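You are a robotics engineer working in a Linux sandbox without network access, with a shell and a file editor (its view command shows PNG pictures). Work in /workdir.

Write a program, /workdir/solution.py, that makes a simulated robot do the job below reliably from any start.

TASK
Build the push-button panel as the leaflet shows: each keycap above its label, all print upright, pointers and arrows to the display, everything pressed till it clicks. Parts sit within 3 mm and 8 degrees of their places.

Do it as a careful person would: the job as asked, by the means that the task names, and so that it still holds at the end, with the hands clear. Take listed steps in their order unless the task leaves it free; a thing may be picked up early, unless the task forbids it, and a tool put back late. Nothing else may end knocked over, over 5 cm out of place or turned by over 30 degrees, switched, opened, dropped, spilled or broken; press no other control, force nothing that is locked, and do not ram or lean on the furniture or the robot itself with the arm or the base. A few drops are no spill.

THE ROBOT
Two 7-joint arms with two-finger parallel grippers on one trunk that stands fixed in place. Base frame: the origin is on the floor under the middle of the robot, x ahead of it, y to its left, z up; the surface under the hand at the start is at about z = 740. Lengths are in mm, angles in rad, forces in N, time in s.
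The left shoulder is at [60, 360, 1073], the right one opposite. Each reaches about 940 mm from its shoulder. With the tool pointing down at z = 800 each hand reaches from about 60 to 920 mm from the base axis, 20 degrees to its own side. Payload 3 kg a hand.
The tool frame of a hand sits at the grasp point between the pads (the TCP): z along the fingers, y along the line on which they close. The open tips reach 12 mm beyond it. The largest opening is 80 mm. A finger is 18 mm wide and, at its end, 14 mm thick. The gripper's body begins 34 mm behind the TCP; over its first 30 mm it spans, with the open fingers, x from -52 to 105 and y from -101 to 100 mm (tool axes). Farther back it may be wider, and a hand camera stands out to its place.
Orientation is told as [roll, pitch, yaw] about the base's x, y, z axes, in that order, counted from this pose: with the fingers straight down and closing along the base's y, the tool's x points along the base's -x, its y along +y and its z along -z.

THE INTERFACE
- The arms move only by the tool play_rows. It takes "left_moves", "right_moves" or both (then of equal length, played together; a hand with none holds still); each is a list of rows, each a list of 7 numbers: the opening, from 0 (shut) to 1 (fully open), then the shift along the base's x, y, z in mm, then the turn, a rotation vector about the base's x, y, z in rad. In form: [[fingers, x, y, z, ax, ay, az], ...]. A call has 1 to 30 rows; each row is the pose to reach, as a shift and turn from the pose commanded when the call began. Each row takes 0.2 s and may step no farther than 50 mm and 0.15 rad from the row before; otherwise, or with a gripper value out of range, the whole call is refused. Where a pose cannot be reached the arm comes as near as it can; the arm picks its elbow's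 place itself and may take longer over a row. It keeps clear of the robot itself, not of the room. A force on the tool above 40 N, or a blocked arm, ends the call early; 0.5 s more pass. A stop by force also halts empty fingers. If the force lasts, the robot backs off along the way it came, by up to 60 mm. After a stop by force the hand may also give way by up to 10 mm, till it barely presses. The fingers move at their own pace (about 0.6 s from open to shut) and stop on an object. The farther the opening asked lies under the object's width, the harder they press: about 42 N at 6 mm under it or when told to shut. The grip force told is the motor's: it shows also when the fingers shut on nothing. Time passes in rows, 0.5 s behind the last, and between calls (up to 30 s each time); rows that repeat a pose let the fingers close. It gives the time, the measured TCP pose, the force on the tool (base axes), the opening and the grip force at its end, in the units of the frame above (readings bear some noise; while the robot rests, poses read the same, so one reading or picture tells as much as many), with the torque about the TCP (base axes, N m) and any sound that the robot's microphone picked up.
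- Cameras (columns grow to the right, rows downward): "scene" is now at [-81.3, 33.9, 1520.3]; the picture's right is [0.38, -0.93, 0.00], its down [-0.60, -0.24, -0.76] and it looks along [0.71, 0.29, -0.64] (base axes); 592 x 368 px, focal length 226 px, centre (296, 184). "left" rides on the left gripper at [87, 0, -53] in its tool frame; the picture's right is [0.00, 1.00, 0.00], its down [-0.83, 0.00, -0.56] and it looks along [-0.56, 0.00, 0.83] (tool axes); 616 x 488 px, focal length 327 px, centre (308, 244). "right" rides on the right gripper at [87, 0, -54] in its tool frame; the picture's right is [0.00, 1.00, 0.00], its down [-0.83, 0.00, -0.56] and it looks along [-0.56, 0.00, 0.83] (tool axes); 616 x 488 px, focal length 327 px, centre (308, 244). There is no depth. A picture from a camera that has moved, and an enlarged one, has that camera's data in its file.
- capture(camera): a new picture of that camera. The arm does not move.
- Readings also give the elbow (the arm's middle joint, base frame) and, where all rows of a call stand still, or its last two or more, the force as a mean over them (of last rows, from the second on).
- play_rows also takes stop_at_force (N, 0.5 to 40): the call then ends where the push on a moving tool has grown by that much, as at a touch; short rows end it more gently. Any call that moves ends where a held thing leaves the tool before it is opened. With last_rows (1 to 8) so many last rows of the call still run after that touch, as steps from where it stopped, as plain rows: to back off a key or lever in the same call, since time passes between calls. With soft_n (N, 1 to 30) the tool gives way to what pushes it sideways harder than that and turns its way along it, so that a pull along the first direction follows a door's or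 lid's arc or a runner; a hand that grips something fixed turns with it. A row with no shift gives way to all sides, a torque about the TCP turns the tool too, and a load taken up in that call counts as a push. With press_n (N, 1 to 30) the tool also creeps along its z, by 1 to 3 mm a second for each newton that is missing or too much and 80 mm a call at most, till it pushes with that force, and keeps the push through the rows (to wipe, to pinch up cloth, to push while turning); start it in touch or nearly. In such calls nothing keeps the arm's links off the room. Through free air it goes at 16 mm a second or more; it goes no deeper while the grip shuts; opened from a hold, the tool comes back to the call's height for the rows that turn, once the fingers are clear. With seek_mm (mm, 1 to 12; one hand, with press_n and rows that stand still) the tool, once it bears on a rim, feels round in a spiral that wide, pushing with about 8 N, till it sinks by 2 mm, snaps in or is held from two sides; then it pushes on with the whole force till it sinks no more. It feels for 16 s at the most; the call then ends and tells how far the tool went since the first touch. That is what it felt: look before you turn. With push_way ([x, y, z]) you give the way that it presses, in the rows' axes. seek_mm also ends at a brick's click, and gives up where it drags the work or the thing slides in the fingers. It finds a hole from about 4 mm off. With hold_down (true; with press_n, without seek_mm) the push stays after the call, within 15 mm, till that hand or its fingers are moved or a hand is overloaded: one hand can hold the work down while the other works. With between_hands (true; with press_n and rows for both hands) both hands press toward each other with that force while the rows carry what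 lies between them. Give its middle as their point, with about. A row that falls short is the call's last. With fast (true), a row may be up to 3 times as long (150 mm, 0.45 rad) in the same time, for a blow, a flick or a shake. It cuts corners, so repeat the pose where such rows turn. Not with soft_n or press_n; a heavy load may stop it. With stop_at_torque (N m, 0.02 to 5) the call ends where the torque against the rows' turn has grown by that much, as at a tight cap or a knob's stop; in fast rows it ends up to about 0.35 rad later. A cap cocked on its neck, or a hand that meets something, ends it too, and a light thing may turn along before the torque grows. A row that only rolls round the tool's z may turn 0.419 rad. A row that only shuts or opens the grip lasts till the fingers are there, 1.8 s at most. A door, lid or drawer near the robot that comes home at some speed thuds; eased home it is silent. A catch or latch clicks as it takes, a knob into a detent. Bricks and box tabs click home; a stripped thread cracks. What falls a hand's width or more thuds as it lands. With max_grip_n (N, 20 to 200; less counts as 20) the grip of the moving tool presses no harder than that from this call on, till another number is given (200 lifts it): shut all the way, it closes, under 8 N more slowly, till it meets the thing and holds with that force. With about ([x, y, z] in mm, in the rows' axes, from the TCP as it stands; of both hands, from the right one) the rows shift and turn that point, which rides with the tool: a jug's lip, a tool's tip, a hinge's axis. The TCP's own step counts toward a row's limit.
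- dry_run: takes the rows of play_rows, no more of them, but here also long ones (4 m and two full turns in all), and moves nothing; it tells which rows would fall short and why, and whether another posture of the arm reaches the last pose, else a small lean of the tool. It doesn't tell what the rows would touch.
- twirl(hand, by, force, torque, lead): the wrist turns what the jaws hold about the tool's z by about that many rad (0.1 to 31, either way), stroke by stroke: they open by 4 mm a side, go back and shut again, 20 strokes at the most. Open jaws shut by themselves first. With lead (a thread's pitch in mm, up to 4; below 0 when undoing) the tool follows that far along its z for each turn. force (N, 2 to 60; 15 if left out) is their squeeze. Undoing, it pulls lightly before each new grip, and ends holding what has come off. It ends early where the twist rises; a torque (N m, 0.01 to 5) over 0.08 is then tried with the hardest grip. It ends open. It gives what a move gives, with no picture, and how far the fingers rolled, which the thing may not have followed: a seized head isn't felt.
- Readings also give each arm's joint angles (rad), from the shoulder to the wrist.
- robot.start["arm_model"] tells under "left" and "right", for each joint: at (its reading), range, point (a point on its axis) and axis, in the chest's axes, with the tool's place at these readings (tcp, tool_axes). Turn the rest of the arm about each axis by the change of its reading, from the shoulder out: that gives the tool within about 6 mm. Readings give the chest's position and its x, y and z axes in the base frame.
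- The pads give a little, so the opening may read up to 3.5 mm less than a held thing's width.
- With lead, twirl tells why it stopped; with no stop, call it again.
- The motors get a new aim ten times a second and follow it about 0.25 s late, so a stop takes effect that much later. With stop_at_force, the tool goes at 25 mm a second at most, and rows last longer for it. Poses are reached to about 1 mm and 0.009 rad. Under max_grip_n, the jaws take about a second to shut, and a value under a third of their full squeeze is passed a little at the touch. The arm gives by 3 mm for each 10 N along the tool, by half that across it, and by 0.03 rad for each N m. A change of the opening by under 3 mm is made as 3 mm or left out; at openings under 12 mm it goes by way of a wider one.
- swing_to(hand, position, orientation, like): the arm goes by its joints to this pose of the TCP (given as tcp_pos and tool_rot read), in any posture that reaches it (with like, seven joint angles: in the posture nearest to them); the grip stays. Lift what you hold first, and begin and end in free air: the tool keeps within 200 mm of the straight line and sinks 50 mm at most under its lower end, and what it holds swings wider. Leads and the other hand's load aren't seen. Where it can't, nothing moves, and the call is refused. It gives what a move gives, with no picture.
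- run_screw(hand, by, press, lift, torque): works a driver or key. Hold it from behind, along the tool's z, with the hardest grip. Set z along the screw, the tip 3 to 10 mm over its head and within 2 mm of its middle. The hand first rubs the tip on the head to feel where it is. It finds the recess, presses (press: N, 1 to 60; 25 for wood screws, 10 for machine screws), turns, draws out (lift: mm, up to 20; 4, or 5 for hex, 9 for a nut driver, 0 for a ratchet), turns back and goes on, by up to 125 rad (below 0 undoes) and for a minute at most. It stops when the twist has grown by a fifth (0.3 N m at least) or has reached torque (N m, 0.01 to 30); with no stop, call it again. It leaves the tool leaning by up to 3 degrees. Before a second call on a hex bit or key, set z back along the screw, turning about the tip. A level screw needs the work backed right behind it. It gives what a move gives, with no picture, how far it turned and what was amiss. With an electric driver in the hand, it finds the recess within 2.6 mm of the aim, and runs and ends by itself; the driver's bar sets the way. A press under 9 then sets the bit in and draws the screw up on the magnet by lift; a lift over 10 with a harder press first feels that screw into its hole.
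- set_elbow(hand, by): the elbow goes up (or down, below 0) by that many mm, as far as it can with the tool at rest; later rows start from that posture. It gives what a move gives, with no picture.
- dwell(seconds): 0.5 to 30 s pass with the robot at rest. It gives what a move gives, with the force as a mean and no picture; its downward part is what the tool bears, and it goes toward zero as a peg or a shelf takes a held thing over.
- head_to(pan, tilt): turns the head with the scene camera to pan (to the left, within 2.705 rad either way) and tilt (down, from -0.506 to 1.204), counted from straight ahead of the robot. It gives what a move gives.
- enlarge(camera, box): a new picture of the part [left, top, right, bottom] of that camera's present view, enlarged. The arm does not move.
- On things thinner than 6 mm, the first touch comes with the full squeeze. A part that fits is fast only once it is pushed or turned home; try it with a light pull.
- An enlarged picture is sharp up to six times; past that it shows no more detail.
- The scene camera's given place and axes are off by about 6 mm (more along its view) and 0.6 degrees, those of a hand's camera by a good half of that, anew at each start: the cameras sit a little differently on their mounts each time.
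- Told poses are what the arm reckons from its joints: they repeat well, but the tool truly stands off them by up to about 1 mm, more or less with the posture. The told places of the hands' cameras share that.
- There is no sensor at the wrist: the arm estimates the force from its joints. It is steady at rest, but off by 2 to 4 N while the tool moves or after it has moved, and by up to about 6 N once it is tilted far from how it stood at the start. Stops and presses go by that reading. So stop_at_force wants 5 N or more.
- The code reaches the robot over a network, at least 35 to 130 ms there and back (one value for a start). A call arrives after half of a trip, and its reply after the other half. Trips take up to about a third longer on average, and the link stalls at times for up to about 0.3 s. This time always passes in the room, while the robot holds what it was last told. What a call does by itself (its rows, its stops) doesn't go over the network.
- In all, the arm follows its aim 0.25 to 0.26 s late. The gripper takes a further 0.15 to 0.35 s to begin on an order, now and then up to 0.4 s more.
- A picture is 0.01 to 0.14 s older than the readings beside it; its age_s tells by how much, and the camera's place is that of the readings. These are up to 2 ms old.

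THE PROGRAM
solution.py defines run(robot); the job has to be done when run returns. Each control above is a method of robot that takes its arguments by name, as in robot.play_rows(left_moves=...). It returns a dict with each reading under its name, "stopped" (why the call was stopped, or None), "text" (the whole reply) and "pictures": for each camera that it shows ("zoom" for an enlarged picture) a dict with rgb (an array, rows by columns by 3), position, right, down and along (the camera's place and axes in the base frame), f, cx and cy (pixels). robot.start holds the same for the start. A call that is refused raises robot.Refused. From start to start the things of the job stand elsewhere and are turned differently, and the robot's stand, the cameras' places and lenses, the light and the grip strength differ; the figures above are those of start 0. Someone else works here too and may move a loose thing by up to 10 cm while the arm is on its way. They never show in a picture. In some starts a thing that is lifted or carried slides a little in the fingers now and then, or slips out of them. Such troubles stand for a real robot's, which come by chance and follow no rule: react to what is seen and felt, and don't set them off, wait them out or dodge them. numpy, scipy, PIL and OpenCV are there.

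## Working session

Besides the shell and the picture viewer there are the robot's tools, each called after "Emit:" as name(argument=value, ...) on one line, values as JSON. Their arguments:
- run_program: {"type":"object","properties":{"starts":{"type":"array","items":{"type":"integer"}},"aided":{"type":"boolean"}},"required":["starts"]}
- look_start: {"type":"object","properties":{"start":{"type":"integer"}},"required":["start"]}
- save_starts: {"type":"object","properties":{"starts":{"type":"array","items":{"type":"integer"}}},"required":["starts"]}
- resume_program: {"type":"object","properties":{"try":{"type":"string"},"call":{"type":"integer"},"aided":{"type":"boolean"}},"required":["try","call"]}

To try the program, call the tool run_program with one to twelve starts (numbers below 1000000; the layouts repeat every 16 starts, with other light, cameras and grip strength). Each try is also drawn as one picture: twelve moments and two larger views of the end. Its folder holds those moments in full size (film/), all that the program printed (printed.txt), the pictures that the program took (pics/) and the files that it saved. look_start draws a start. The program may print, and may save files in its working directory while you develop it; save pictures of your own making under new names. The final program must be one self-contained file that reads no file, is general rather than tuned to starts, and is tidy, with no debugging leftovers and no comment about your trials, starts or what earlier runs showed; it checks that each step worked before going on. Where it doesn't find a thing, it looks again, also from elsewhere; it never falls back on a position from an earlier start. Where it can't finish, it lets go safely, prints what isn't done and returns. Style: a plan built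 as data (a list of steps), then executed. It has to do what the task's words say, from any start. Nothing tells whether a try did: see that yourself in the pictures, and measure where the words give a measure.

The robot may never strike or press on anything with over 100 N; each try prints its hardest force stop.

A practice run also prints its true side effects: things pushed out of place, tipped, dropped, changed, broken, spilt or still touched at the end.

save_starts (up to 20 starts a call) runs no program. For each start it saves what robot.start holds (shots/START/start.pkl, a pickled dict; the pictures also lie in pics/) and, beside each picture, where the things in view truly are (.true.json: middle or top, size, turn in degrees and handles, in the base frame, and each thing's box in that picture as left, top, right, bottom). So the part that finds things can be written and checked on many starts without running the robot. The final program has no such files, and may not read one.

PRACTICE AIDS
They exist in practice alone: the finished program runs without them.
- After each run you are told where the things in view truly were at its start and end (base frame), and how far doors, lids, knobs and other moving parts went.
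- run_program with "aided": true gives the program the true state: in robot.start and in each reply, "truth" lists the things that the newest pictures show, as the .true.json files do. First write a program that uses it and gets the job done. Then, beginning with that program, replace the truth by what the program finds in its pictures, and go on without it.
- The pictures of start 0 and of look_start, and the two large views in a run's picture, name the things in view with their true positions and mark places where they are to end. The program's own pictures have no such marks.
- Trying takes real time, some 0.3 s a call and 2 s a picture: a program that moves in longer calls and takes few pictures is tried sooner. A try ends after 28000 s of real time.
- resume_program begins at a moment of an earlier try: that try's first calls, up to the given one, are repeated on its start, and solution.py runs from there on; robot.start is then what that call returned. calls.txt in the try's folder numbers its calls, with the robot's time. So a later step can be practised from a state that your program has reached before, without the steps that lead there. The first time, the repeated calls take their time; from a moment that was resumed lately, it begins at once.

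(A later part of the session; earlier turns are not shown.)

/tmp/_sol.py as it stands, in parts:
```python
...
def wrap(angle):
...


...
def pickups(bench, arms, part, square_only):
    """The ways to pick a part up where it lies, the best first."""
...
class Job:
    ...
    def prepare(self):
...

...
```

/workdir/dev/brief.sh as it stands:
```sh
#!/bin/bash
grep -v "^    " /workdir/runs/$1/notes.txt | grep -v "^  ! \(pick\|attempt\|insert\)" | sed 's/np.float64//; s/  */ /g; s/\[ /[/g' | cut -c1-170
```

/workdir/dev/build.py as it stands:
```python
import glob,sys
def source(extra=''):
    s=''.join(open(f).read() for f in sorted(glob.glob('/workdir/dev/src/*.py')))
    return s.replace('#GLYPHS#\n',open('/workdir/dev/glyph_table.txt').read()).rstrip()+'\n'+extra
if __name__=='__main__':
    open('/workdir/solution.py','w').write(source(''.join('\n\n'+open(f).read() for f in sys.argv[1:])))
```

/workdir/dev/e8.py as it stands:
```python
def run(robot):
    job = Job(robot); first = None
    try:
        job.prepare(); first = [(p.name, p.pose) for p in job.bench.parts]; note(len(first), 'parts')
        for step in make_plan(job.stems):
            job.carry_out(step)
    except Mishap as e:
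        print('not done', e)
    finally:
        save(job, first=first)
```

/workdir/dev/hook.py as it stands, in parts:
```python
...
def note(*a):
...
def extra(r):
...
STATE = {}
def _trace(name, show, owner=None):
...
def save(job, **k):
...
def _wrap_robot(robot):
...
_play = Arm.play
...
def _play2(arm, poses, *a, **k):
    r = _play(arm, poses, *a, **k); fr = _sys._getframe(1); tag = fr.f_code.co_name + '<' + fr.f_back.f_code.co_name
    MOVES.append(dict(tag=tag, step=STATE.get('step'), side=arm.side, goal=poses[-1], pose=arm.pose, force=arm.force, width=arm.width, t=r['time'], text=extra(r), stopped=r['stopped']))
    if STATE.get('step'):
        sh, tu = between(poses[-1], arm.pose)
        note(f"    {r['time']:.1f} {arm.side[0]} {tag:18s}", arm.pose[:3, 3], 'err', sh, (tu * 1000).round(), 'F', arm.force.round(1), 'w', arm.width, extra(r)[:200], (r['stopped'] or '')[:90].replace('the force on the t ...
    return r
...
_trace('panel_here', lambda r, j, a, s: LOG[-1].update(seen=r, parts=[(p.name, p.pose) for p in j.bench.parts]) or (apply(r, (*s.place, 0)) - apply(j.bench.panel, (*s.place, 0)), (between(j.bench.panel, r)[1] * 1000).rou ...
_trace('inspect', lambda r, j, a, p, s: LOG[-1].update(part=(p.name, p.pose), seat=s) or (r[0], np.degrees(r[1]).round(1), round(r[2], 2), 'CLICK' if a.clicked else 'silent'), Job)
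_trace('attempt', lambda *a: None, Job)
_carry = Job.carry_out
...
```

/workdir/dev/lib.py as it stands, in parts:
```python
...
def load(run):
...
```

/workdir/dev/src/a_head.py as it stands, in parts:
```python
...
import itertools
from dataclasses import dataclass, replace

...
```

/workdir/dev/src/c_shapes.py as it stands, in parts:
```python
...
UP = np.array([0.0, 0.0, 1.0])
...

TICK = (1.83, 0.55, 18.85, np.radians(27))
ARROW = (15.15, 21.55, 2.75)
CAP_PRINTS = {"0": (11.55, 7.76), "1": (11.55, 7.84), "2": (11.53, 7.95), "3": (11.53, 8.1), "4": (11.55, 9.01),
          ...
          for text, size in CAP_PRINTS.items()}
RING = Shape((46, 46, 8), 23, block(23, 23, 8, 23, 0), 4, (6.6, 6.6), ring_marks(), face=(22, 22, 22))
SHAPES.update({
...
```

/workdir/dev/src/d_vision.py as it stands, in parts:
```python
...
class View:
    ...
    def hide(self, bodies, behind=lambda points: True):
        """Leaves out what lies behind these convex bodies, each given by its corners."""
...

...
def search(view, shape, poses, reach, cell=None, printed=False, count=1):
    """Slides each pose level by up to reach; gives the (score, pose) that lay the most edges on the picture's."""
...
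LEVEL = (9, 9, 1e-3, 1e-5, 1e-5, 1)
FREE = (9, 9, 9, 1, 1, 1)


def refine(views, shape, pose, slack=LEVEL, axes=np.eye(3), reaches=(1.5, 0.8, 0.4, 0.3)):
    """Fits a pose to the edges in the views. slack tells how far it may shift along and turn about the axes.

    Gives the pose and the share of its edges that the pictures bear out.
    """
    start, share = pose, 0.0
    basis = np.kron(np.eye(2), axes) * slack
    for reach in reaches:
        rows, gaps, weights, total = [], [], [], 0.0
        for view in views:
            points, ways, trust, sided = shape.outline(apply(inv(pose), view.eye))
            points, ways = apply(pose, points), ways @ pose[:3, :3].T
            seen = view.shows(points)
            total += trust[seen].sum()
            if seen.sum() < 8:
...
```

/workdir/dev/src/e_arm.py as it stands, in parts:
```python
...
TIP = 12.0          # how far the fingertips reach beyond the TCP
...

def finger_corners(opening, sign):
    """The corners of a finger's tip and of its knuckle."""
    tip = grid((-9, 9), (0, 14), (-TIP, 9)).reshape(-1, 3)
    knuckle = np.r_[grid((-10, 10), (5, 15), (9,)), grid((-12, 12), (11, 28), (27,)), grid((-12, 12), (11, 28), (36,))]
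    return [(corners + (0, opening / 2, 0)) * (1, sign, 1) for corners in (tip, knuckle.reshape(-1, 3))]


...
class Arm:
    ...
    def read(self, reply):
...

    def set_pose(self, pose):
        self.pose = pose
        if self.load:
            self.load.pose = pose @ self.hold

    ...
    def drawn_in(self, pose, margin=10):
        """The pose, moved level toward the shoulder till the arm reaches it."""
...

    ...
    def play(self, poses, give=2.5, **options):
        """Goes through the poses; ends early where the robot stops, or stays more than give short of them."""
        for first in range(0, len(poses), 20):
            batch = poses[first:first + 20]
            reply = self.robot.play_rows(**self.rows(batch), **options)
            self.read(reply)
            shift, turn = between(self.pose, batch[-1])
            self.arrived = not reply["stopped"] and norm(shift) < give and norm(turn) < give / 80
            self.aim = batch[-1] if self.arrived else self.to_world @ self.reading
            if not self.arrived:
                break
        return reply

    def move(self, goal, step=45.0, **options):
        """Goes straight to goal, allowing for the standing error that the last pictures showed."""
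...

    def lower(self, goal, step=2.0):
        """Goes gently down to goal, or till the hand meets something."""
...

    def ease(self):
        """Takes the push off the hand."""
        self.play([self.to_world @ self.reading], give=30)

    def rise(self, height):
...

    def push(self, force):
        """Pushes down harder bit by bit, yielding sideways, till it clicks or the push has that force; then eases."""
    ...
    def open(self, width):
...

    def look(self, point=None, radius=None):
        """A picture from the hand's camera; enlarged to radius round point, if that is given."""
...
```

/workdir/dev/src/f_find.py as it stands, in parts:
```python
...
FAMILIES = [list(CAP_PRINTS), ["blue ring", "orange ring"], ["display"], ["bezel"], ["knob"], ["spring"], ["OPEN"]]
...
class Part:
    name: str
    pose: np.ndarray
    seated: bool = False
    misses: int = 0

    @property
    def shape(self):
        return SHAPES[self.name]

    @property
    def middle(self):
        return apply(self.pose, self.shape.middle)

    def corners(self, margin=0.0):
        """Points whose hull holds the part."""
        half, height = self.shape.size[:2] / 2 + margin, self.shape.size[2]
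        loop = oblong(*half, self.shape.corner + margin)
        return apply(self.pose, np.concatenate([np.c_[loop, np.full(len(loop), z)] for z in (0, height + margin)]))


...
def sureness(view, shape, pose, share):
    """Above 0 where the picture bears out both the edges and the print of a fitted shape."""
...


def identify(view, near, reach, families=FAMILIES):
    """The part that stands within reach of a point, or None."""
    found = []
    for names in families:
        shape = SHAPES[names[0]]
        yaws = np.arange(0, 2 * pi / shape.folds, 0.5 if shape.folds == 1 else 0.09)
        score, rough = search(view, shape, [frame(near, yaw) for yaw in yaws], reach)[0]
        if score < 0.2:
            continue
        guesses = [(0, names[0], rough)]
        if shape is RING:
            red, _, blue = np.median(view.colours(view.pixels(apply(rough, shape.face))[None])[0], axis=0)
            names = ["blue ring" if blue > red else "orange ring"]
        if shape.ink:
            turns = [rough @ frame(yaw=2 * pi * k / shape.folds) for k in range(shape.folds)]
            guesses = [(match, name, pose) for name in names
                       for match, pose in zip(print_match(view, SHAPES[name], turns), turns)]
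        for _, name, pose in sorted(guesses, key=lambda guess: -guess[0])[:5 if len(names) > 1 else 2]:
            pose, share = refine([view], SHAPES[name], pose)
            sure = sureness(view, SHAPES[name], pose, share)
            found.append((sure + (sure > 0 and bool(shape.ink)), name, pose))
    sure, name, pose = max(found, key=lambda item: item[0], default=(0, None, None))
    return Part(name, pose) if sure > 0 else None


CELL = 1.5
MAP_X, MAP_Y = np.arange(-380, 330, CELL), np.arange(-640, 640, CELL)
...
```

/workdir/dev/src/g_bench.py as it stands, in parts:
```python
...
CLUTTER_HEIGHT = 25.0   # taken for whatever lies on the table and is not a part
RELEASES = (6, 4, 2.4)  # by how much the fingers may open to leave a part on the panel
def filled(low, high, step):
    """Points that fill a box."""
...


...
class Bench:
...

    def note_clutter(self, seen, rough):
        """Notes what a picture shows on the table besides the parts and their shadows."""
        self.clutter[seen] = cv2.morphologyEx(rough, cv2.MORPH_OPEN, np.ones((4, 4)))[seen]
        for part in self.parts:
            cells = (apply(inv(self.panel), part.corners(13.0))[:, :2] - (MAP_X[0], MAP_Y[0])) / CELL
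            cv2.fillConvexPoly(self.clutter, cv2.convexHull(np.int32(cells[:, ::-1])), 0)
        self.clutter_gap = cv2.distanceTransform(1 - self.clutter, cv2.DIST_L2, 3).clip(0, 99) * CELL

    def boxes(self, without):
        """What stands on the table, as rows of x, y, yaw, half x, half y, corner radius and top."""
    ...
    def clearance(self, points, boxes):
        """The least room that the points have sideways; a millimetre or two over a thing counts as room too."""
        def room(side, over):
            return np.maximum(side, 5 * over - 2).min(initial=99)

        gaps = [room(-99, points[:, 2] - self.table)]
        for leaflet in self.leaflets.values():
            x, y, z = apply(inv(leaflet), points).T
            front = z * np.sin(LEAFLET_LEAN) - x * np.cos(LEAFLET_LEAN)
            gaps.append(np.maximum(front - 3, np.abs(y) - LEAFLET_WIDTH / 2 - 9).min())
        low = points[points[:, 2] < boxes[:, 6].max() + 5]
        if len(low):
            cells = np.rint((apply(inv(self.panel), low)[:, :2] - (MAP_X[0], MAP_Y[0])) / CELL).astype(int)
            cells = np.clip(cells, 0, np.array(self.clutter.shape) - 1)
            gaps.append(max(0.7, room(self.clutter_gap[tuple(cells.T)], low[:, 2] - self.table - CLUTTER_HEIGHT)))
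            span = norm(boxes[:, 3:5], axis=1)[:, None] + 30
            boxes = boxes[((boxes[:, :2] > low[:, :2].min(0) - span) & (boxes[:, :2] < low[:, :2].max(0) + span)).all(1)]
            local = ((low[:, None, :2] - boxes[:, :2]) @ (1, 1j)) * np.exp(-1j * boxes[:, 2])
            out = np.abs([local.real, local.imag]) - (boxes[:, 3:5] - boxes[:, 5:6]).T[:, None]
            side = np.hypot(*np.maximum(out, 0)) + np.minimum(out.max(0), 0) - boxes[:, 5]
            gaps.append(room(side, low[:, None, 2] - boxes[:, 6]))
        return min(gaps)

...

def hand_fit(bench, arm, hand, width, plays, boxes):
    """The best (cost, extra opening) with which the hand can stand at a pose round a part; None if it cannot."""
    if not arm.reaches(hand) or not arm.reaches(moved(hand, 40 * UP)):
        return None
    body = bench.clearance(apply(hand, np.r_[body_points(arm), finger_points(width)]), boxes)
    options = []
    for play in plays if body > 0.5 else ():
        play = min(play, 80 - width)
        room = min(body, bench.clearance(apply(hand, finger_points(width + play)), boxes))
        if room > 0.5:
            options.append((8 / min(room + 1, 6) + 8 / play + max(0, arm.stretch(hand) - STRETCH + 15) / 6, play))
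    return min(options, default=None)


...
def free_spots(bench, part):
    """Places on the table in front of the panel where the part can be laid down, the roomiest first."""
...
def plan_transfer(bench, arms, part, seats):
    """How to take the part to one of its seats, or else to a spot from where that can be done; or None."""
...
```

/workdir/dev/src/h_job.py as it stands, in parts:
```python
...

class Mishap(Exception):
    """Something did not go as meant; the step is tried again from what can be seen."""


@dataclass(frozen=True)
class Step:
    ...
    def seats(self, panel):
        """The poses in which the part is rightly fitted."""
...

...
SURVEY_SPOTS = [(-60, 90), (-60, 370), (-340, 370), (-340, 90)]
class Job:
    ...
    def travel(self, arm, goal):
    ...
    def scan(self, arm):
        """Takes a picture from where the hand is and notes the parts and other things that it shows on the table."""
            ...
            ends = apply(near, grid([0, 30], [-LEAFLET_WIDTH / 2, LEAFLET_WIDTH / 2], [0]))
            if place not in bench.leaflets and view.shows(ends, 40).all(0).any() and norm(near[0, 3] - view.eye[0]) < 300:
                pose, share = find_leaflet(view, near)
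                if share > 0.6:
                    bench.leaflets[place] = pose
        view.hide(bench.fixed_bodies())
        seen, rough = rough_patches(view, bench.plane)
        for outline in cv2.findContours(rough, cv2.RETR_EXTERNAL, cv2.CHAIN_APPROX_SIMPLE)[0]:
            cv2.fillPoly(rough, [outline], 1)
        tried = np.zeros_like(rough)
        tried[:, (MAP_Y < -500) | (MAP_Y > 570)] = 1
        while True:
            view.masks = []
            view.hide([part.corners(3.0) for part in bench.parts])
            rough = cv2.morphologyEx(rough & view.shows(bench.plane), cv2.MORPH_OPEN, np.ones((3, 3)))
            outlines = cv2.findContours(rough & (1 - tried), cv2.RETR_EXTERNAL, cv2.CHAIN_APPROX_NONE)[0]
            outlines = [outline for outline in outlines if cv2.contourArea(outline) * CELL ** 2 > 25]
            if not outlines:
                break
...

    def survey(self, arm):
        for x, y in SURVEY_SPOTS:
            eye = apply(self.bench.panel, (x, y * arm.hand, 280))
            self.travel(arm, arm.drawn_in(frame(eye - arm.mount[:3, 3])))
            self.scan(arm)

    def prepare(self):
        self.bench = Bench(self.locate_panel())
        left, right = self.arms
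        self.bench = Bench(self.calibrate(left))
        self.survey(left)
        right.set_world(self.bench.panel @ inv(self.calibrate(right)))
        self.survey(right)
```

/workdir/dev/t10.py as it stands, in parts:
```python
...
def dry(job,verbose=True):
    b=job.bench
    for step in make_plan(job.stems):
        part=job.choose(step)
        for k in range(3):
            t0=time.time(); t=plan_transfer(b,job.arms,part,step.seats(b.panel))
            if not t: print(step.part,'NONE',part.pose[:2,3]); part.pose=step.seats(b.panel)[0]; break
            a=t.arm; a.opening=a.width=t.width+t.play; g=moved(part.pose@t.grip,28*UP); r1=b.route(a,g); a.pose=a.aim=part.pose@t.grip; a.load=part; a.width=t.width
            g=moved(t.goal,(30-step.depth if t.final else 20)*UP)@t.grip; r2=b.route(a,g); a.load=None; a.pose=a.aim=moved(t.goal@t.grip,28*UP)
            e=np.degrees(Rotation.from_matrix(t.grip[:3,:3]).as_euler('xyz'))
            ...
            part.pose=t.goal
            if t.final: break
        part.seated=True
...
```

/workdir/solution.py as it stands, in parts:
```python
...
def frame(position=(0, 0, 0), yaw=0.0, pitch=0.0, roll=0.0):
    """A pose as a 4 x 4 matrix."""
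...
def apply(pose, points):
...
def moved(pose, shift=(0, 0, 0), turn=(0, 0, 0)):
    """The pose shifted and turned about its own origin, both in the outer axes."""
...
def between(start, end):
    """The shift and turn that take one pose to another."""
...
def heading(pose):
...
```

```bash
cd /workdir/dev; cat > ed.py <<'E'
def sub(f,a,b,n=1):
    f=f if '/' in f or f.startswith(('hook','lib','t','e8')) else '/workdir/dev/src/'+f
    s=open(f).read(); assert a in s,(f,a[:80]); open(f,'w').write(s.replace(a,b) if n==0 else s.replace(a,b,n))
def cut(f,a,b,new):
    f=f if '/' in f or f.startswith(('hook','lib','t','e8')) else '/workdir/dev/src/'+f
    s=open(f).read(); i=s.index(a); j=s.index(b,i) if b else len(s); open(f,'w').write(s[:i]+new+s[j:])
E
python - <<'E'
from ed import *
sub('c_shapes.py','TICK = (1.83, 0.55, 18.85, np.radians(27))\nARROW = (15.15, 21.55, 2.75)','TICK = (1.84, 0.55, 18.92, np.radians(27))\nARROW = (15.17, 21.63, 2.76)')
sub('c_shapes.py','4, (6.6, 6.6), ring','4, (6.85, 6.85), ring')
sub('d_vision.py','FREE = (9, 9, 9, 1, 1, 1)\n','UPRIGHT = (9, 9, 2, 1e-5, 1e-5, 1)\nLOOSE = (3, 3, 3, 0.05, 0.05, 0.1)\nFREE = (9, 9, 9, 1, 1, 1)\n')
sub('d_vision.py','slack=LEVEL, axes=np.eye(3), reaches','slack=LEVEL, reaches')
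sub('d_vision.py','np.kron(np.eye(2), axes) * slack','np.diag(slack)')
sub('f_find.py','def identify(view','''def locate(view, shape, guess, others):
    """The shape's pose near a guess or else near one of the other poses; None if the picture shows it nowhere."""
    fits = [refine([view], shape, guess, LOOSE)]
    if sureness(view, shape, *fits[0]) < 0.25:
        fits += [refine([view], shape, rough, LOOSE) for _, rough in search(view, shape, others, 6, None, True, 5)]
    pose, share = max(fits, key=lambda fit: sureness(view, shape, *fit))
    return pose if sureness(view, shape, pose, share) > 0 else None


def identify(view''')
sub('e_arm.py','''def finger_corners(''','''class Mishap(Exception):
    """Something did not go as meant; the step is tried again from what can be seen."""


def finger_corners(''')
sub('h_job.py','''class Mishap(Exception):
    """Something did not go as meant; the step is tried again from what can be seen."""


''','')
sub('e_arm.py','''            if not self.arrived:
                break
        return reply
''','''            if self.load and not self.holding:
                raise Mishap(f"the {self.load.name} has slipped out")
            if not self.arrived:
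                break
        return reply
''')
sub('e_arm.py','''    def set_pose(self, pose):''','''    @property
    def holding(self):
        return self.width > self.opening + 3

    def set_pose(self, pose):''')
sub('e_arm.py','''    def ease(self):''','''    def feel_in(self):
        """Feels round with a light push till the held part sinks."""
        self.play([self.aim] * 2, give=0, press_n=7, seek_mm=3)

    def ease(self):''')
cut('h_job.py','    def survey(self','    def prepare','''    def scan_from(self, arm, eye):
        self.travel(arm, arm.drawn_in(frame(eye - arm.mount[:3, 3])))
        self.scan(arm)

    def scan_round(self, point):
        arm = min(self.arms, key=lambda arm: norm(arm.shoulder - point))
        self.scan_from(arm, np.array([max(point[0] - 140, 280), point[1], self.bench.table + 260]))

    def survey(self, arm):
        for x, y in SURVEY_SPOTS:
            self.scan_from(arm, apply(self.bench.panel, (x, y * arm.hand, 280)))

''')
sub('h_job.py','''            cv2.fillPoly(rough, [outline], 1)
''','''            cv2.fillPoly(rough, [outline], 1)
        bench.forget_missing(seen, rough)
''')
sub('g_bench.py','''    def note_clutter(self''','''    def cells(self, points):
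        """The rows and columns of the table's map at which the points lie."""
        cells = np.rint((apply(inv(self.panel), points)[..., :2] - (MAP_X[0], MAP_Y[0])) / CELL).astype(np.int32)
        return np.clip(cells, 0, np.int32(self.clutter.shape) - 1)

    def forget_missing(self, seen, rough):
        """Forgets the loose parts in whose places a picture shows plain table."""
        for part in self.parts[:]:
            under = tuple(self.cells(apply(part.pose, filled(-part.shape.size / 2, part.shape.size / 2, 4))).T)
            if not part.seated and seen[under].all() and rough[under].mean() < 0.1:
                self.parts.remove(part)

    def note_clutter(self''')
sub('g_bench.py','''            cells = (apply(inv(self.panel), part.corners(13.0))[:, :2] - (MAP_X[0], MAP_Y[0])) / CELL
            cv2.fillConvexPoly(self.clutter, cv2.convexHull(np.int32(cells[:, ::-1])), 0)
''','''            cv2.fillConvexPoly(self.clutter, cv2.convexHull(self.cells(part.corners(13.0))[:, ::-1].copy()), 0)
''')
sub('g_bench.py','''            cells = np.rint((apply(inv(self.panel), low)[:, :2] - (MAP_X[0], MAP_Y[0])) / CELL).astype(int)
            cells = np.clip(cells, 0, np.array(self.clutter.shape) - 1)
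            gaps.append(max(0.7, room(self.clutter_gap[tuple(cells.T)], low[:, 2] - self.table - CLUTTER_HEIGHT)))
''','''            beside = self.clutter_gap[tuple(self.cells(low).T)]
            gaps.append(max(0.7, room(beside, low[:, 2] - self.table - CLUTTER_HEIGHT)))
''')
E
cat > src/i_work.py <<'E'
    # ---- looking closely

    def close_view(self, arm, point, radius, subject=None):
        """An enlarged picture round a point, leaving out what the parts before it cover."""
        view = arm.look(point, radius)
        limit = norm((point - view.eye)[:2]) if subject else np.inf
        view.hide([part.corners(1.0) for part in self.bench.parts
                   if part is not subject and norm((part.middle - view.eye)[:2]) < limit])
        return view

    def sight(self, arm, part):
        """Looks at a loose part and notes how it stands now; forgets it if it is gone."""
        view = self.close_view(arm, part.middle, part.shape.radius + 8, part)
        found = identify(view, part.pose[:3, 3], 9, [names for names in FAMILIES if part.name in names])
        if not found:
            self.bench.parts.remove(part)
            raise Mishap(f"the {part.name} is no longer there")
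        part.name, part.pose = found.name, refine([view], found.shape, found.pose, UPRIGHT)[0]

    def check_hold(self, arm):
        """Finds how the part sits in the fingers."""
        part = arm.load
        view = arm.look(part.middle, part.shape.radius + 8)
        slid = [arm.pose @ frame((0, 0, z), pitch=pitch) @ arm.hold
                for z in (1, -2, -5) for pitch in np.linspace(-0.4, 0.4, 9)]
        pose = locate(view, part.shape, part.pose, slid)
        if pose is None:
            raise Mishap(f"the {part.name} sits badly in the fingers")
        part.pose, arm.hold = pose, inv(arm.pose) @ pose

    def panel_here(self, arm, step):
        """The panel's pose as the camera sees it from here."""
        panel = self.bench.panel
        view = self.close_view(arm, apply(panel, (*step.place, 0)), 62)
        pose, share = refine([view], self.labelled, panel, (1, 1, 0.3, 0.002, 0.002, 0.004), (1.2, 0.7, 0.4, 0.3))
        return pose if share > 0.4 else panel

    def inspect(self, arm, part, seat):
        """Looks how a part stands that was left at its seat; gives how far it is beside and above it."""
        view = self.close_view(arm, apply(seat, part.shape.middle), part.shape.radius + 8, part)
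        pose = locate(view, part.shape, part.pose, [moved(seat, z * UP) for z in (0, 2.5, 5)])
        if pose is None:
            self.bench.parts.remove(part)
            raise Mishap(f"the {part.name} is not at its place")
        part.pose, (shift, turn) = pose, between(seat, pose)
        askew = norm(turn[:2]) if part.name == "spring" else norm(turn)
        return max(norm(shift[:2]), 22 * askew), shift[2]

    # ---- handling a part

    def pick(self, part, transfer):
        """Takes the part up; False if a close look shows it otherwise than planned for."""
        arm, name, planned = transfer.arm, part.name, part.pose
        arm.opening = transfer.width + transfer.play
        hand = part.pose @ transfer.grip
        self.travel(arm, moved(hand, (28 + 90 * max(0, hand[2, 0])) * UP))
        self.sight(arm, part)
        shift, turn = between(planned, part.pose)
        if name == "spring":
            transfer.grip, turn = frame(yaw=-turn[2]) @ transfer.grip, 0 * turn
        if part.name != name or norm(shift) > 3 or norm(turn) > 0.08:
            return False
        hand = part.pose @ transfer.grip
        arm.move(moved(hand, (part.shape.size[2] + 3) * UP))
        arm.lower(hand, 3.0)
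        if norm(between(arm.pose, hand)[0]) > 2.2:
            raise Mishap(f"the fingers met something at the {name}")
        arm.open(transfer.width - 7)
        if abs(arm.width + 1 - transfer.width) > 2.5:
            raise Mishap(f"the fingers missed the {name}")
        hold = inv(arm.pose) @ part.pose
        hold[1, 3] = 0
        arm.load, arm.hold = part, hold
        return True

    def let_go(self, arm, play):
        arm.load = None
        arm.open(arm.width + 1 + play)
        arm.rise(28)

    def lay_down(self, arm, goal):
        """Stands the held part on the table."""
        part = arm.load
        self.travel(arm, moved(goal, 20 * UP) @ inv(arm.hold))
        with suppress(Mishap):
            self.check_hold(arm)
        arm.lower(moved(goal, -2 * UP) @ inv(arm.hold))
        arm.ease()
        self.let_go(arm, 10)
        part.pose = frame((*part.pose[:2, 3], self.bench.table), heading(part.pose))

    def insert(self, step, transfer):
        """Brings the held part to its place and presses it home; gives the seat as it was seen."""
        arm, part, seat = transfer.arm, transfer.arm.load, transfer.goal

        def hand_at(height):
            return moved(seat, (height - step.depth) * UP) @ inv(arm.hold)

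        def sunk():
            return part.pose[2, 3] < seat[2, 3] + 2.8

        self.travel(arm, hand_at(30))
        arm.clicked = False
        for _ in range(3):
            self.check_hold(arm)
            arm.move(hand_at(step.mouth + 10))
            seat = self.panel_here(arm, step) @ inv(self.bench.panel) @ transfer.goal
            self.check_hold(arm)
            hand = transfer.goal @ inv(arm.hold)
            fit = hand_fit(self.bench, arm, moved(hand, UP), transfer.width, RELEASES, self.bench.boxes(part), -1.0)
            if not fit:
                break
            arm.move(hand_at(step.mouth + 2.5))
            arm.lower(hand_at(step.depth - 1))
            if not sunk():
                arm.feel_in()
            if sunk():
                arm.push(33 if step.clicks else 8)
                self.let_go(arm, min(fit[1], transfer.release))
                return seat
            arm.rise(10)
        raise Mishap(f"the {part.name} does not go on")

    def press(self, arm, part):
        """Presses a part that stands on its place home with the fingertips."""
        shape = part.shape
        arm.opening = 2 * shape.hole[0] + 1 if shape.hole else 0
        tops = [part.pose @ frame((0, 0, shape.size[2] + TIP), yaw) for yaw in (pi / 2, -pi / 2, 0, pi)]
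        top = min(tops[:2] if shape.hole else tops, key=lambda pose: norm(between(arm.pose, pose)[1]))
        self.travel(arm, moved(top, 8 * UP))
        arm.lower(moved(top, -2 * UP))
        arm.push(36)
        arm.rise(8)
        arm.open(60)
        arm.rise(12)

    # ---- carrying out a step

    def loose_part(self, step):
        twin = {"6": "9", "9": "6"}.get(step.part)
        loose = [part for part in self.bench.parts if not part.seated]
        for part in loose:
            if part.name == step.part:
                return part
        for part in loose:
            if part.name == twin:
                part.name, part.pose = step.part, part.pose @ frame(yaw=pi)
                return part
        return None

    def choose(self, step):
        """The loose part for a step; looks over the whole table again if none is known."""
        for arm in self.arms:
            if not self.loose_part(step):
                self.survey(arm)
        if not self.loose_part(step):
            raise Mishap(f"the {step.part} was not found")
        return self.loose_part(step)

    def attempt(self, step, part):
        """Takes the part a stage nearer to being fitted."""
        transfer = plan_transfer(self.bench, self.arms, part, step.seats(self.bench.panel))
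        if transfer is None:
            raise Mishap(f"no way to take the {step.part}")
        arm = transfer.arm
        if not self.pick(part, transfer):
            return
        if not transfer.final:
            self.lay_down(arm, transfer.goal)
            return
        seat = self.insert(step, transfer)
        beside, above = self.inspect(arm, part, seat)
        if beside < 2.2 and (above > 1.5 or step.clicks and not arm.clicked):
            self.press(arm, part)
            beside, above = self.inspect(arm, part, seat)
        if beside < 2.2 and above < (1.5 if arm.clicked or not step.clicks else 0.6):
            part.pose, part.seated, self.fitted[step] = transfer.goal, True, part

    def free_hands(self):
        """Puts down what a hand still holds, and takes the fingers up from among the parts."""
        for arm in self.arms:
            if arm.load and arm.holding:
                self.lay_down(arm, frame(free_spots(self.bench, arm.load)[0], heading(arm.load.pose)))
            elif arm.load:
                self.bench.parts.remove(arm.load)
                arm.load = None
            if arm.pose[2, 3] < self.bench.table + 40:
                arm.open(max(arm.width + 4, arm.opening))
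                arm.rise(28)

    def carry_out(self, step):
        part, troubled = None, False
        for _ in range(10):
            try:
                self.free_hands() if troubled else None
                if troubled and part:
                    self.scan_round(part.middle)
                troubled, part = False, None
                part = self.choose(step)
                self.attempt(step, part)
            except Mishap:
                troubled = True
            if step in self.fitted:
                return
        raise Mishap(f"the {step.part} could not be fitted")
E
python - <<'E'
from ed import *
sub('a_head.py','from dataclasses','from contextlib import suppress\nfrom dataclasses')
sub('g_bench.py','def hand_fit(bench, arm, hand, width, plays, boxes):','def hand_fit(bench, arm, hand, width, plays, boxes, least=0.5):')
sub('g_bench.py','for play in plays if body > 0.5 else ():','for play in plays if body > least else ():')
sub('g_bench.py','        if room > 0.5:\n            options.append((8 / min(room + 1, 6)','        if room > least:\n            options.append((8 / np.clip(room + 1, 0.5, 6)')
sub('hook.py',"(r[0], np.degrees(r[1]).round(1), round(r[2], 2), 'CLICK' if a.clicked else 'silent')","(between(s, p.pose)[0], np.degrees(between(s, p.pose)[1]).round(1), 'CLICK' if a.clicked else 'silent')")
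sub('hook.py',"_trace('attempt', lambda *a: None, Job)","for _n in ('attempt', 'free_hands', 'choose', 'scan_round'): _trace(_n, lambda *a: None, Job)\n_trace('press', lambda r, j, a, p: (a.clicked,), Job)\n_trace('feel_in', lambda r, a: (a.load.pose[:3, 3],), Arm)")
sub('hook.py',"    r = _play(arm, poses, *a, **k); fr","    try: r = _play(arm, poses, *a, **k)\n    except Mishap:\n        note('LOST', arm.pose[:3, 3], arm.width, extra(STATE['reply'])[:300], STATE['reply']['stopped']); raise\n    fr")
sub('e8.py','job = Job(robot)','job = Job(_wrap_robot(robot))')
sub('t10.py','part=job.choose(step)','part=job.loose_part(step)')
E
cd ..; python dev/build.py dev/hook.py dev/e8.py; python -m pyflakes solution.py 2>&1 | head; cd dev; python t10.py 015_start2 | tail -22
```

```text
python3.13: No module named pyflakes
blue ring    [447. 368.] left [0. 0.] 12 6 6.7 True 12 10 0.3
orange ring  [768. 386.] left [   0. -135.] 12 6 7.0 True 8 22 0.3
knob         [927. 396.] left [  34. -135.] 12 10 12.5 False 15 19 0.6
knob         [514. -69.] left [0. 0.] 12 6 6.1 True 26 14 0.6
knob         [693. 340.] left [0. 0.] 12 6 6.1 True 14 17 0.3
spring       [442. 182.] left [  0. -90.] 12 6 6.5 True 14 8 2.5
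OPEN         [603. 420.] left [  0. -90.] 12 6 6.1 True 12 12 0.1
1            [ 481. -122.] left [0. 0.] 12 6 6.9 True 15 26 0.1
2            [ 783. -134.] right [0. 0.] 12 10 5.1 False 10 11 0.3
2            [514. -69.] right [ 0. 90.] 12 6 7.6 True 16 8 0.1
3            [461. -18.] right [ 0. 90.] 12 6 5.7 True 11 11 0.1
4            [578. -53.] left [0. 0.] 12 6 6.4 True 23 23 0.1
5            [ 771. -319.] right [ 0. 90.] 12 2.4 10.8 True 10 10 0.1
6            [ 688. -201.] right [ 0. 90.] 12 2.4 10.9 True 17 17 0.1
7            [519.  17.] right [0. 0.] 12 6 6.2 True 7 14 0.1
8            [ 545. -228.] left [  0. -90.] 12 2.4 11.0 True 32 20 0.1
9            [ 833. -227.] right [0. 0.] 12 10 6.2 False 9 13 0.3
9            [514.   6.] right [ 0. 90.] 12 2.4 10.7 True 16 8 0.2
STOP         [ 787. -376.] right [0. 0.] 12 6 6.4 True 10 13 0.1
0            [ 502. -205.] right [ 0. 90.] 12 2.4 10.5 True 12 8 0.1
START        [439. -75.] right [  0. -90.] 12 10 5.0 False 8 9 0.7
START        [514.   6.] right [ 0. 90.] 12 2.4 11.0 True 27 19 0.2
```

Emit:
run_program(starts=[2,3,5,6])

```text
start 2: the program ran to its end; ended at 577 s after 506 calls; force stops 0; side effects: kp spring is still touched; picture: runs/016_start2/film.png
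truly, at the start (base frame, mm): time dial ring middle [447.0, 369.0, 744.0], turned -128.0 degrees; power dial ring middle [768.0, 387.0, 744.0], turned 65.0 degrees; button spring middle [444.0, 183.0, 746.0], turned 122.0 degrees; seven keycap middle [521.0, 18.0, 746.0], turned 5.0 degrees; start keycap middle [441.0, -74.0, 746.0], turned 79.0 degrees; two keycap middle [784.0, -133.0, 746.0], turned -117.0 degrees; four keycap middle [580.0, -52.0, 746.0], turned 105.0 degrees; nine keycap middle [834.0, -226.0, 746.0], turned -70.0 degrees; zero keycap middle [502.0, -205.0, 746.0], turned -100.0 degrees; stop keycap middle [789.0, -376.0, 746.0], turned -9.0 degrees; one keycap middle [483.0, -122.0, 746.0], turned 82.0 degrees; six keycap middle [689.0, -201.0, 746.0], turned 150.0 degrees; three keycap middle [462.0, -18.0, 746.0], turned -158.0 degrees; eight keycap middle [545.0, -227.0, 746.0], turned 127.0 degrees; five keycap middle [772.0, -319.0, 746.0], turned -29.0 degrees; pointer knob middle [927.0, 398.0, 749.0], turned -132.0 degrees
truly, at the end (base frame, mm): time dial ring middle [716.0, 146.0, 764.0], turned -90.0 degrees; power dial ring middle [716.0, 87.0, 764.0], turned -90.0 degrees; button spring middle [658.0, 118.0, 786.0], turned 42.0 degrees; seven keycap middle [521.0, 18.0, 746.0], turned 5.0 degrees; start keycap middle [441.0, -74.0, 746.0], turned 79.0 degrees; two keycap middle [784.0, -133.0, 746.0], turned -117.0 degrees; four keycap middle [580.0, -52.0, 746.0], turned 105.0 degrees; nine keycap middle [834.0, -226.0, 746.0], turned -70.0 degrees; zero keycap middle [502.0, -205.0, 746.0], turned -100.0 degrees; one keycap middle [483.0, -122.0, 746.0], turned 82.0 degrees; six keycap middle [689.0, -201.0, 746.0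], turned 150.0 degrees; three keycap middle [462.0, -18.0, 746.0], turned -158.0 degrees; eight keycap middle [545.0, -227.0, 746.0], turned 127.0 degrees; pointer knob middle [716.0, 147.0, 778.0], turned -90.0 degrees; pointer knob middle [716.0, 87.0, 778.0], turned -91.0 degrees; clock display middle [767.0, 116.0, 766.0], turned -90.0 degrees
not done the spring could not be fitted

start 3: the program ran to its end; ended at 785 s after 706 calls; force stops 0; side effects: none; picture: runs/016_start3/film.png
truly, at the start (base frame, mm): time dial ring middle [524.0, -168.0, 744.0], turned 128.0 degrees; power dial ring middle [816.0, 348.0, 744.0], turned -100.0 degrees; button spring middle [639.0, 371.0, 746.0], turned -110.0 degrees; seven keycap middle [554.0, -88.0, 746.0], turned 7.0 degrees; start keycap middle [730.0, -388.0, 746.0], turned 21.0 degrees; two keycap middle [776.0, -237.0, 746.0], turned 74.0 degrees; four keycap middle [586.0, 33.0, 746.0], turned -22.0 degrees; nine keycap middle [891.0, -313.0, 746.0], turned 152.0 degrees; zero keycap middle [671.0, -234.0, 746.0], turned -158.0 degrees; stop keycap middle [562.0, -319.0, 746.0], turned 81.0 degrees; one keycap middle [595.0, -28.0, 746.0], turned -47.0 degrees; six keycap middle [616.0, -244.0, 746.0], turned -50.0 degrees; three keycap middle [736.0, -318.0, 746.0], turned 171.0 degrees; eight keycap middle [691.0, -310.0, 746.0], turned -32.0 degrees; five keycap middle [501.0, -311.0, 746.0], turned -79.0 degrees; pointer knob middle [576.0, 307.0, 749.0], turned -144.0 degrees
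truly, at the end (base frame, mm): time dial ring middle [717.0, 46.0, 764.0], turned -90.0 degrees; power dial ring middle [716.0, -14.0, 764.0], turned -90.0 degrees; seven keycap middle [701.0, -70.0, 769.0], turned -90.0 degrees; start keycap middle [730.0, -388.0, 746.0], turned 21.0 degrees; four keycap middle [736.0, -70.0, 769.0], turned -90.0 degrees; nine keycap middle [502.0, 11.0, 746.0], turned 100.0 degrees; zero keycap middle [671.0, -234.0, 746.0], turned -158.0 degrees; one keycap middle [771.0, -70.0, 769.0], turned -90.0 degrees; six keycap middle [736.0, -142.0, 769.0], turned -90.0 degrees; eight keycap middle [701.0, -106.0, 769.0], turned -90.0 degrees; pointer knob middle [716.0, -14.0, 778.0], turned -90.0 degrees; pointer knob middle [716.0, 46.0, 778.0], turned -90.0 degrees; clock display middle [767.0, 16.0, 766.0], turned -90.0 degrees; display bezel middle [767.0, 16.0, 767.0], turned 90.0 degrees; door button middle [658.0, 16.0, 769.0], turned -90.0 degrees; push-button panel middle [715.0, -45.0, 762.0], turned -90.0 degrees
not done the 9 could not be fitted

start 5: the program ran to its end; ended at 307 s after 332 calls; force stops 0; side effects: none; picture: runs/016_start5/film.png
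truly, at the start (base frame, mm): time dial ring middle [757.0, 338.0, 744.0], turned 117.0 degrees; power dial ring middle [557.0, 502.0, 744.0], turned 114.0 degrees; button spring middle [884.0, 339.0, 746.0], turned -53.0 degrees; seven keycap middle [624.0, -123.0, 746.0], turned -27.0 degrees; start keycap middle [625.0, -210.0, 746.0], turned -4.0 degrees; two keycap middle [680.0, -82.0, 746.0], turned 12.0 degrees; four keycap middle [570.0, -292.0, 746.0], turned -75.0 degrees; nine keycap middle [498.0, -121.0, 746.0], turned 50.0 degrees; zero keycap middle [462.0, 44.0, 746.0], turned 171.0 degrees; stop keycap middle [563.0, -139.0, 746.0], turned -164.0 degrees; one keycap middle [458.0, -174.0, 746.0], turned 58.0 degrees; six keycap middle [721.0, -274.0, 746.0], turned -140.0 degrees; three keycap middle [792.0, -160.0, 746.0], turned 173.0 degrees; eight keycap middle [423.0, -106.0, 746.0], turned 82.0 degrees; five keycap middle [541.0, 83.0, 746.0], turned -69.0 degrees; pointer knob middle [468.0, 251.0, 749.0], turned -19.0 degrees
truly, at the end (base frame, mm): time dial ring middle [666.0, 196.0, 764.0], turned -90.0 degrees; power dial ring middle [666.0, 136.0, 764.0], turned -90.0 degrees; button spring middle [884.0, 339.0, 746.0], turned -53.0 degrees; seven keycap middle [624.0, -123.0, 746.0], turned -27.0 degrees; start keycap middle [625.0, -210.0, 746.0], turned -4.0 degrees; two keycap middle [680.0, -82.0, 746.0], turned 12.0 degrees; four keycap middle [570.0, -292.0, 746.0], turned -75.0 degrees; nine keycap middle [498.0, -121.0, 746.0], turned 50.0 degrees; zero keycap middle [462.0, 44.0, 746.0], turned 171.0 degrees; stop keycap middle [563.0, -139.0, 746.0], turned -164.0 degrees; one keycap middle [458.0, -174.0, 746.0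], turned 58.0 degrees; six keycap middle [721.0, -274.0, 746.0], turned -140.0 degrees; three keycap middle [792.0, -160.0, 746.0], turned 173.0 degrees; eight keycap middle [423.0, -106.0, 746.0], turned 82.0 degrees; five keycap middle [541.0, 83.0, 746.0], turned -69.0 degrees; pointer knob middle [666.0, 136.0, 778.0], turned -90.0 degrees
not done the spring could not be fitted

start 6: the program ran to its end; ended at 825 s after 712 calls; force stops 0; side effects: none; picture: runs/016_start6/film.png
truly, at the start (base frame, mm): time dial ring middle [537.0, 64.0, 744.0], turned 31.0 degrees; power dial ring middle [843.0, 290.0, 744.0], turned -72.0 degrees; button spring middle [814.0, 183.0, 746.0], turned 78.0 degrees; seven keycap middle [498.0, -232.0, 746.0], turned 132.0 degrees; start keycap middle [736.0, -295.0, 746.0], turned -149.0 degrees; two keycap middle [620.0, -336.0, 746.0], turned -8.0 degrees; four keycap middle [546.0, -347.0, 746.0], turned -60.0 degrees; nine keycap middle [498.0, -360.0, 746.0], turned 128.0 degrees; zero keycap middle [438.0, -184.0, 746.0], turned -82.0 degrees; stop keycap middle [787.0, -334.0, 746.0], turned -63.0 degrees; one keycap middle [643.0, -234.0, 746.0], turned 56.0 degrees; six keycap middle [543.0, -73.0, 746.0], turned -165.0 degrees; three keycap middle [817.0, -191.0, 746.0], turned -159.0 degrees; eight keycap middle [797.0, -284.0, 746.0], turned 170.0 degrees; five keycap middle [492.0, -24.0, 746.0], turned -2.0 degrees; pointer knob middle [611.0, 370.0, 749.0], turned 155.0 degrees
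truly, at the end (base frame, mm): time dial ring middle [717.0, 97.0, 764.0], turned -90.0 degrees; power dial ring middle [717.0, 37.0, 764.0], turned -91.0 degrees; button spring middle [659.0, 67.0, 766.0], turned 0.0 degrees; seven keycap middle [701.0, -19.0, 769.0], turned -90.0 degrees; start keycap middle [736.0, -295.0, 746.0], turned -149.0 degrees; nine keycap middle [498.0, -360.0, 746.0], turned 128.0 degrees; zero keycap middle [438.0, -184.0, 746.0], turned -82.0 degrees; stop keycap middle [787.0, -334.0, 746.0], turned -63.0 degrees; one keycap middle [771.0, -19.0, 769.0], turned -90.0 degrees; six keycap middle [736.0, -91.0, 769.0], turned -90.0 degrees; three keycap middle [771.0, -91.0, 769.0], turned -90.0 degrees; eight keycap middle [701.0, -55.0, 769.0], turned -90.0 degrees; five keycap middle [736.0, -55.0, 769.0], turned -90.0 degrees; pointer knob middle [716.0, 97.0, 778.0], turned -92.0 degrees; pointer knob middle [716.0, 37.0, 777.0], turned -89.0 degrees; clock display middle [767.0, 67.0, 766.0], turned -90.0 degrees
not done the 9 could not be fitted
```

```bash
cd /workdir/dev; ./brief.sh 016_start2 | awk '/== spring/{on=1} on' | head -50; echo; ./brief.sh 016_start5 | awk '/== spring/{on=1} on' | head -12;  ./brief.sh 016_start3 | awk '/== 9/{on=1} on' | head -20; ./brief.sh 016_start6 | awk '/== 9/{on=1} on' | head
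```

```text
== spring 39
plan_transfer spring [443.49 182.23 740.54] [0. 0. 0.9] ('right', '[0. 0. 13.6] [0. 0. 105.]', 12, 6, (6.5), True)
sight spring [443.61 183.29 740.57] [-0. 0. 92.2]
pick True [0.09 0. -13.98] [-0. 0.1 -13.4]
check_hold [0.32 0.31 -14.43] [-0.3 0.2 -13.7]
panel_here [0.37 0.72 0.33] [-0. -0. 0.7]
check_hold [0.5 0.3 -14.55] [-0.4 0.2 -13.3]
check_hold [0.5 0.37 -14.58] [-0.1 0.3 -13.5]
plan_transfer spring [515.09 -69.74 740.54] [0. 0. -14.8] ('right', '[0. 0. 13.6] [0. 0. 105.]', 12, 6, (6.5), True)
sight spring [514.15 -70.11 739.94] [-0. 0. -102.2]
pick True [0.1 0. -13.55] [0.3 -0.2 167.6]
check_hold [-0.37 0.13 -13.38] [0.9 -0.8 167. ]
panel_here [0.41 0.45 -0.06] [-0.2 -0.1 -1.9]
check_hold [-0.66 0.18 -13.18] [0.9 -0.9 166.3]
check_hold [-0.71 0.01 -13.14] [1.4 -0.8 166.4]
plan_transfer spring [515.32 -69.9 740.54] [0. 0. -15.8] ('right', '[0. 0. 13.6] [0. 0. 105.]', 12, 6, (6.5), True)
sight spring [514.12 -68.79 740.42] [0. 0. -168.2]
pick True [-0.46 0. -13.71] [-0. 0.1 102.6]
check_hold [-1. 0.28 -12.68] [0.4 0.5 102.4]
panel_here [0.52 0.92 0.35] [-0.6 0.4 -1.9]
check_hold [-0.87 0.31 -12.8 ] [0.4 0.5 102.5]
check_hold [-0.92 0.24 -12.75] [0.5 0.4 102.4]
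plan_transfer spring [514.48 -69.58 740.54] [0. 0. -15.2] ('right', '[0. 0. 13.6] [0. 0. 105.]', 12, 6, (6.5), True)
sight spring [514.31 -68.68 740.62] [-0. -0. -104.3]
pick True [-0.44 0. -14.11] [-0. 0.1 165.8]
check_hold [-1.29 0.27 -13.45] [0.1 -0.7 166.1]
panel_here [0.36 0.55 -0.06] [-0.1 -0.1 -1.9]
check_hold [-1.73 0.18 -13.11] [0.3 -0.7 166.5]
check_hold [-1.97 0.2 -13.01] [0.4 -1. 166.9]
plan_transfer spring [515.18 -69.87 740.54] [0. 0. -14.2] ('right', '[0. 0. 13.6] [0. 0. 105.]', 12, 6, (6.5), True)
sight spring [514.04 -70.59 740.25] [0. 0. -134.8]
pick True [-0.21 0. -13.75] [-0.1 0.1 134.7]
check_hold [-0.28 0.06 -13.97] [0.9 -0.2 134.4]
panel_here [0.69 0.77 0.1 ] [0. 0. -1.6]
check_hold [-0.59 0.08 -13.8 ] [1.2 -0.1 134.4]
check_hold [1.03 0.26 -15.01] [0.8 -0.2 134.2]
plan_transfer spring [514.73 -70.5 740.54] [0. 0. -15.7] ('right', '[0. 0. 13.6] [0. 0. 105.]', 12, 6, (6.5), True)
sight spring [515.24 -68.26 740.47] [-0. 0. -137.1]
pick True [-0.2 0. -14.23] [-0.2 0.4 133.2]
check_hold [-0.69 0.37 -12.97] [-0.2 0.4 133.4]
panel_here [0.59 0.69 0.28] [-0.3 0.5 -1.1]
check_hold [-0.59 0.18 -13.01] [-0.8 0.4 133.2]
check_hold [-0.63 0.28 -12.99] [-0.1 0.5 133.4]
plan_transfer spring [514.6 -69.73 740.54] [0. 0. -14.4] ('right', '[0. 0. 13.6] [0. 0. 105.]', 12, 6, (6.5), True)
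 ! sight Mishap('the spring is no longer there')
plan_transfer spring [523.88 -19.26 740.54] [-0. -0. -129.9] ('left', '[0. 0. 13.6] [0. 0. 30.]', 12, 6, (6.5), True)
sight spring [523.16 -20.53 740.25] [0. 0. -38.9]
pick True [-0.38 0. -13. ] [0.1 0.1 60.8]
check_hold [-1.04 -0. -12.34] [0.7 0.3 60.9]
panel_here [-0.11 0.56 -0.01] [-0. -0. -1.1]

== spring 43
plan_transfer spring [885.07 339.47 740.48] [-0. -0. 35.7] None
plan_transfer spring [885.07 339.47 740.48] [-0. -0. 35.7] None
plan_transfer spring [885.07 339.47 740.48] [-0. -0. 35.7] None
plan_transfer spring [885.07 339.47 740.48] [-0. -0. 35.7] None
plan_transfer spring [885.07 339.47 740.48] [-0. -0. 35.7] None
plan_transfer spring [885.07 339.47 740.48] [-0. -0. 35.7] None
plan_transfer spring [885.07 339.47 740.48] [-0. -0. 35.7] None
plan_transfer spring [885.07 339.47 740.48] [-0. -0. 35.7] None
plan_transfer spring [885.07 339.47 740.48] [-0. -0. 35.7] None
plan_transfer spring [885.07 339.47 740.48] [-0. -0. 35.7] None
== 9 62
plan_transfer 9 [502.43 10.99 740.06] [-0. 0. -170.3] ('right', '[0. 0. 13.6] [0. 0. -90.]', 12, 2.4, (11.1), True)
sight 6 [502.47 10.54 740.18] [0. -0. 9.6]
pick False False
plan_transfer 9 [502.47 10.54 740.18] [-0. 0. -170.4] ('right', '[0. 0. 13.6] [0. 0. -90.]', 12, 2.4, (11.1), True)
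sight 6 [502.42 10.55 740.25] [0. -0. 9.6]
pick False False
plan_transfer 9 [502.42 10.55 740.25] [-0. 0. -170.4] ('right', '[0. 0. 13.6] [0. 0. -90.]', 12, 2.4, (11.1), True)
sight 6 [502.43 10.71 740.16] [0. -0. 9.5]
pick False False
plan_transfer 9 [502.43 10.71 740.16] [-0. 0. -170.5] ('right', '[0. 0. 13.6] [0. 0. -90.]', 12, 2.4, (11.1), True)
sight 6 [502.42 10.53 740.24] [0. -0. 9.6]
pick False False
plan_transfer 9 [502.42 10.53 740.24] [-0. 0. -170.4] ('right', '[0. 0. 13.6] [0. 0. -90.]', 12, 2.4, (11.1), True)
sight 6 [502.49 10.5 740.27] [0. -0. 9.6]
pick False False
plan_transfer 9 [502.49 10.5 740.27] [-0. 0. -170.4] ('right', '[0. 0. 13.6] [0. 0. -90.]', 12, 2.4, (11.1), True)
sight 6 [502.48 10.51 740.24] [0. -0. 9.6]
pick False False
plan_transfer 9 [502.48 10.51 740.24] [-0. 0. -170.4] ('right', '[0. 0. 13.6] [0. 0. -90.]', 12, 2.4, (11.1), True)
== 9 90
plan_transfer 9 [500.39 -361.7 739.96] [-0. 0. -142.2] ('right', '[0. 0. 13.6] [0. 0. 90.]', 12, 2.4, (11.0), True)
sight 6 [500.3 -361.24 740.31] [-0. -0. 37.7]
pick False False
plan_transfer 9 [500.3 -361.24 740.31] [0. 0. -142.3] ('right', '[0. 0. 13.6] [0. 0. 90.]', 12, 2.4, (11.0), True)
sight 6 [500.22 -361.21 740.35] [-0. -0. 37.7]
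pick False False
plan_transfer 9 [500.22 -361.21 740.35] [0. 0. -142.3] ('right', '[0. 0. 13.6] [0. 0. 90.]', 12, 2.4, (11.0), True)
sight 6 [500.34 -361.27 740.33] [0. -0. 37.7]
pick False False
```

```bash
cd /workdir/dev; cat > e11.py <<'E'
def run(robot):
    job = Job(_wrap_robot(robot)); first = None
    try:
        job.prepare(); first = [(p.name, p.pose) for p in job.bench.parts]; note(len(first), 'parts')
        for part in [p for p in job.bench.parts if p.name in ('6', '9', '0')]:
            STATE['step'] = part.name; done = []
            for t in pickups(job.bench, job.arms[1:], part, True):
                hand = part.pose @ t.grip
                if len(done) > 2 or any(abs(wrap(heading(hand) - d)) < .5 for d in done): continue
                done.append(heading(hand)); t.arm.opening = t.width + t.play
                try:
                    job.travel(t.arm, moved(hand, (28 + 90 * max(0, hand[2, 0])) * UP)); keep = part.name, part.pose
                    job.sight(t.arm, part); part.name, part.pose = keep
                except Mishap: break
    except Mishap as e:
        print('not done', e)
    finally:
        save(job, first=first)
E
cd ..; python dev/build.py dev/hook.py dev/e11.py
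```

```text
(no output)
```

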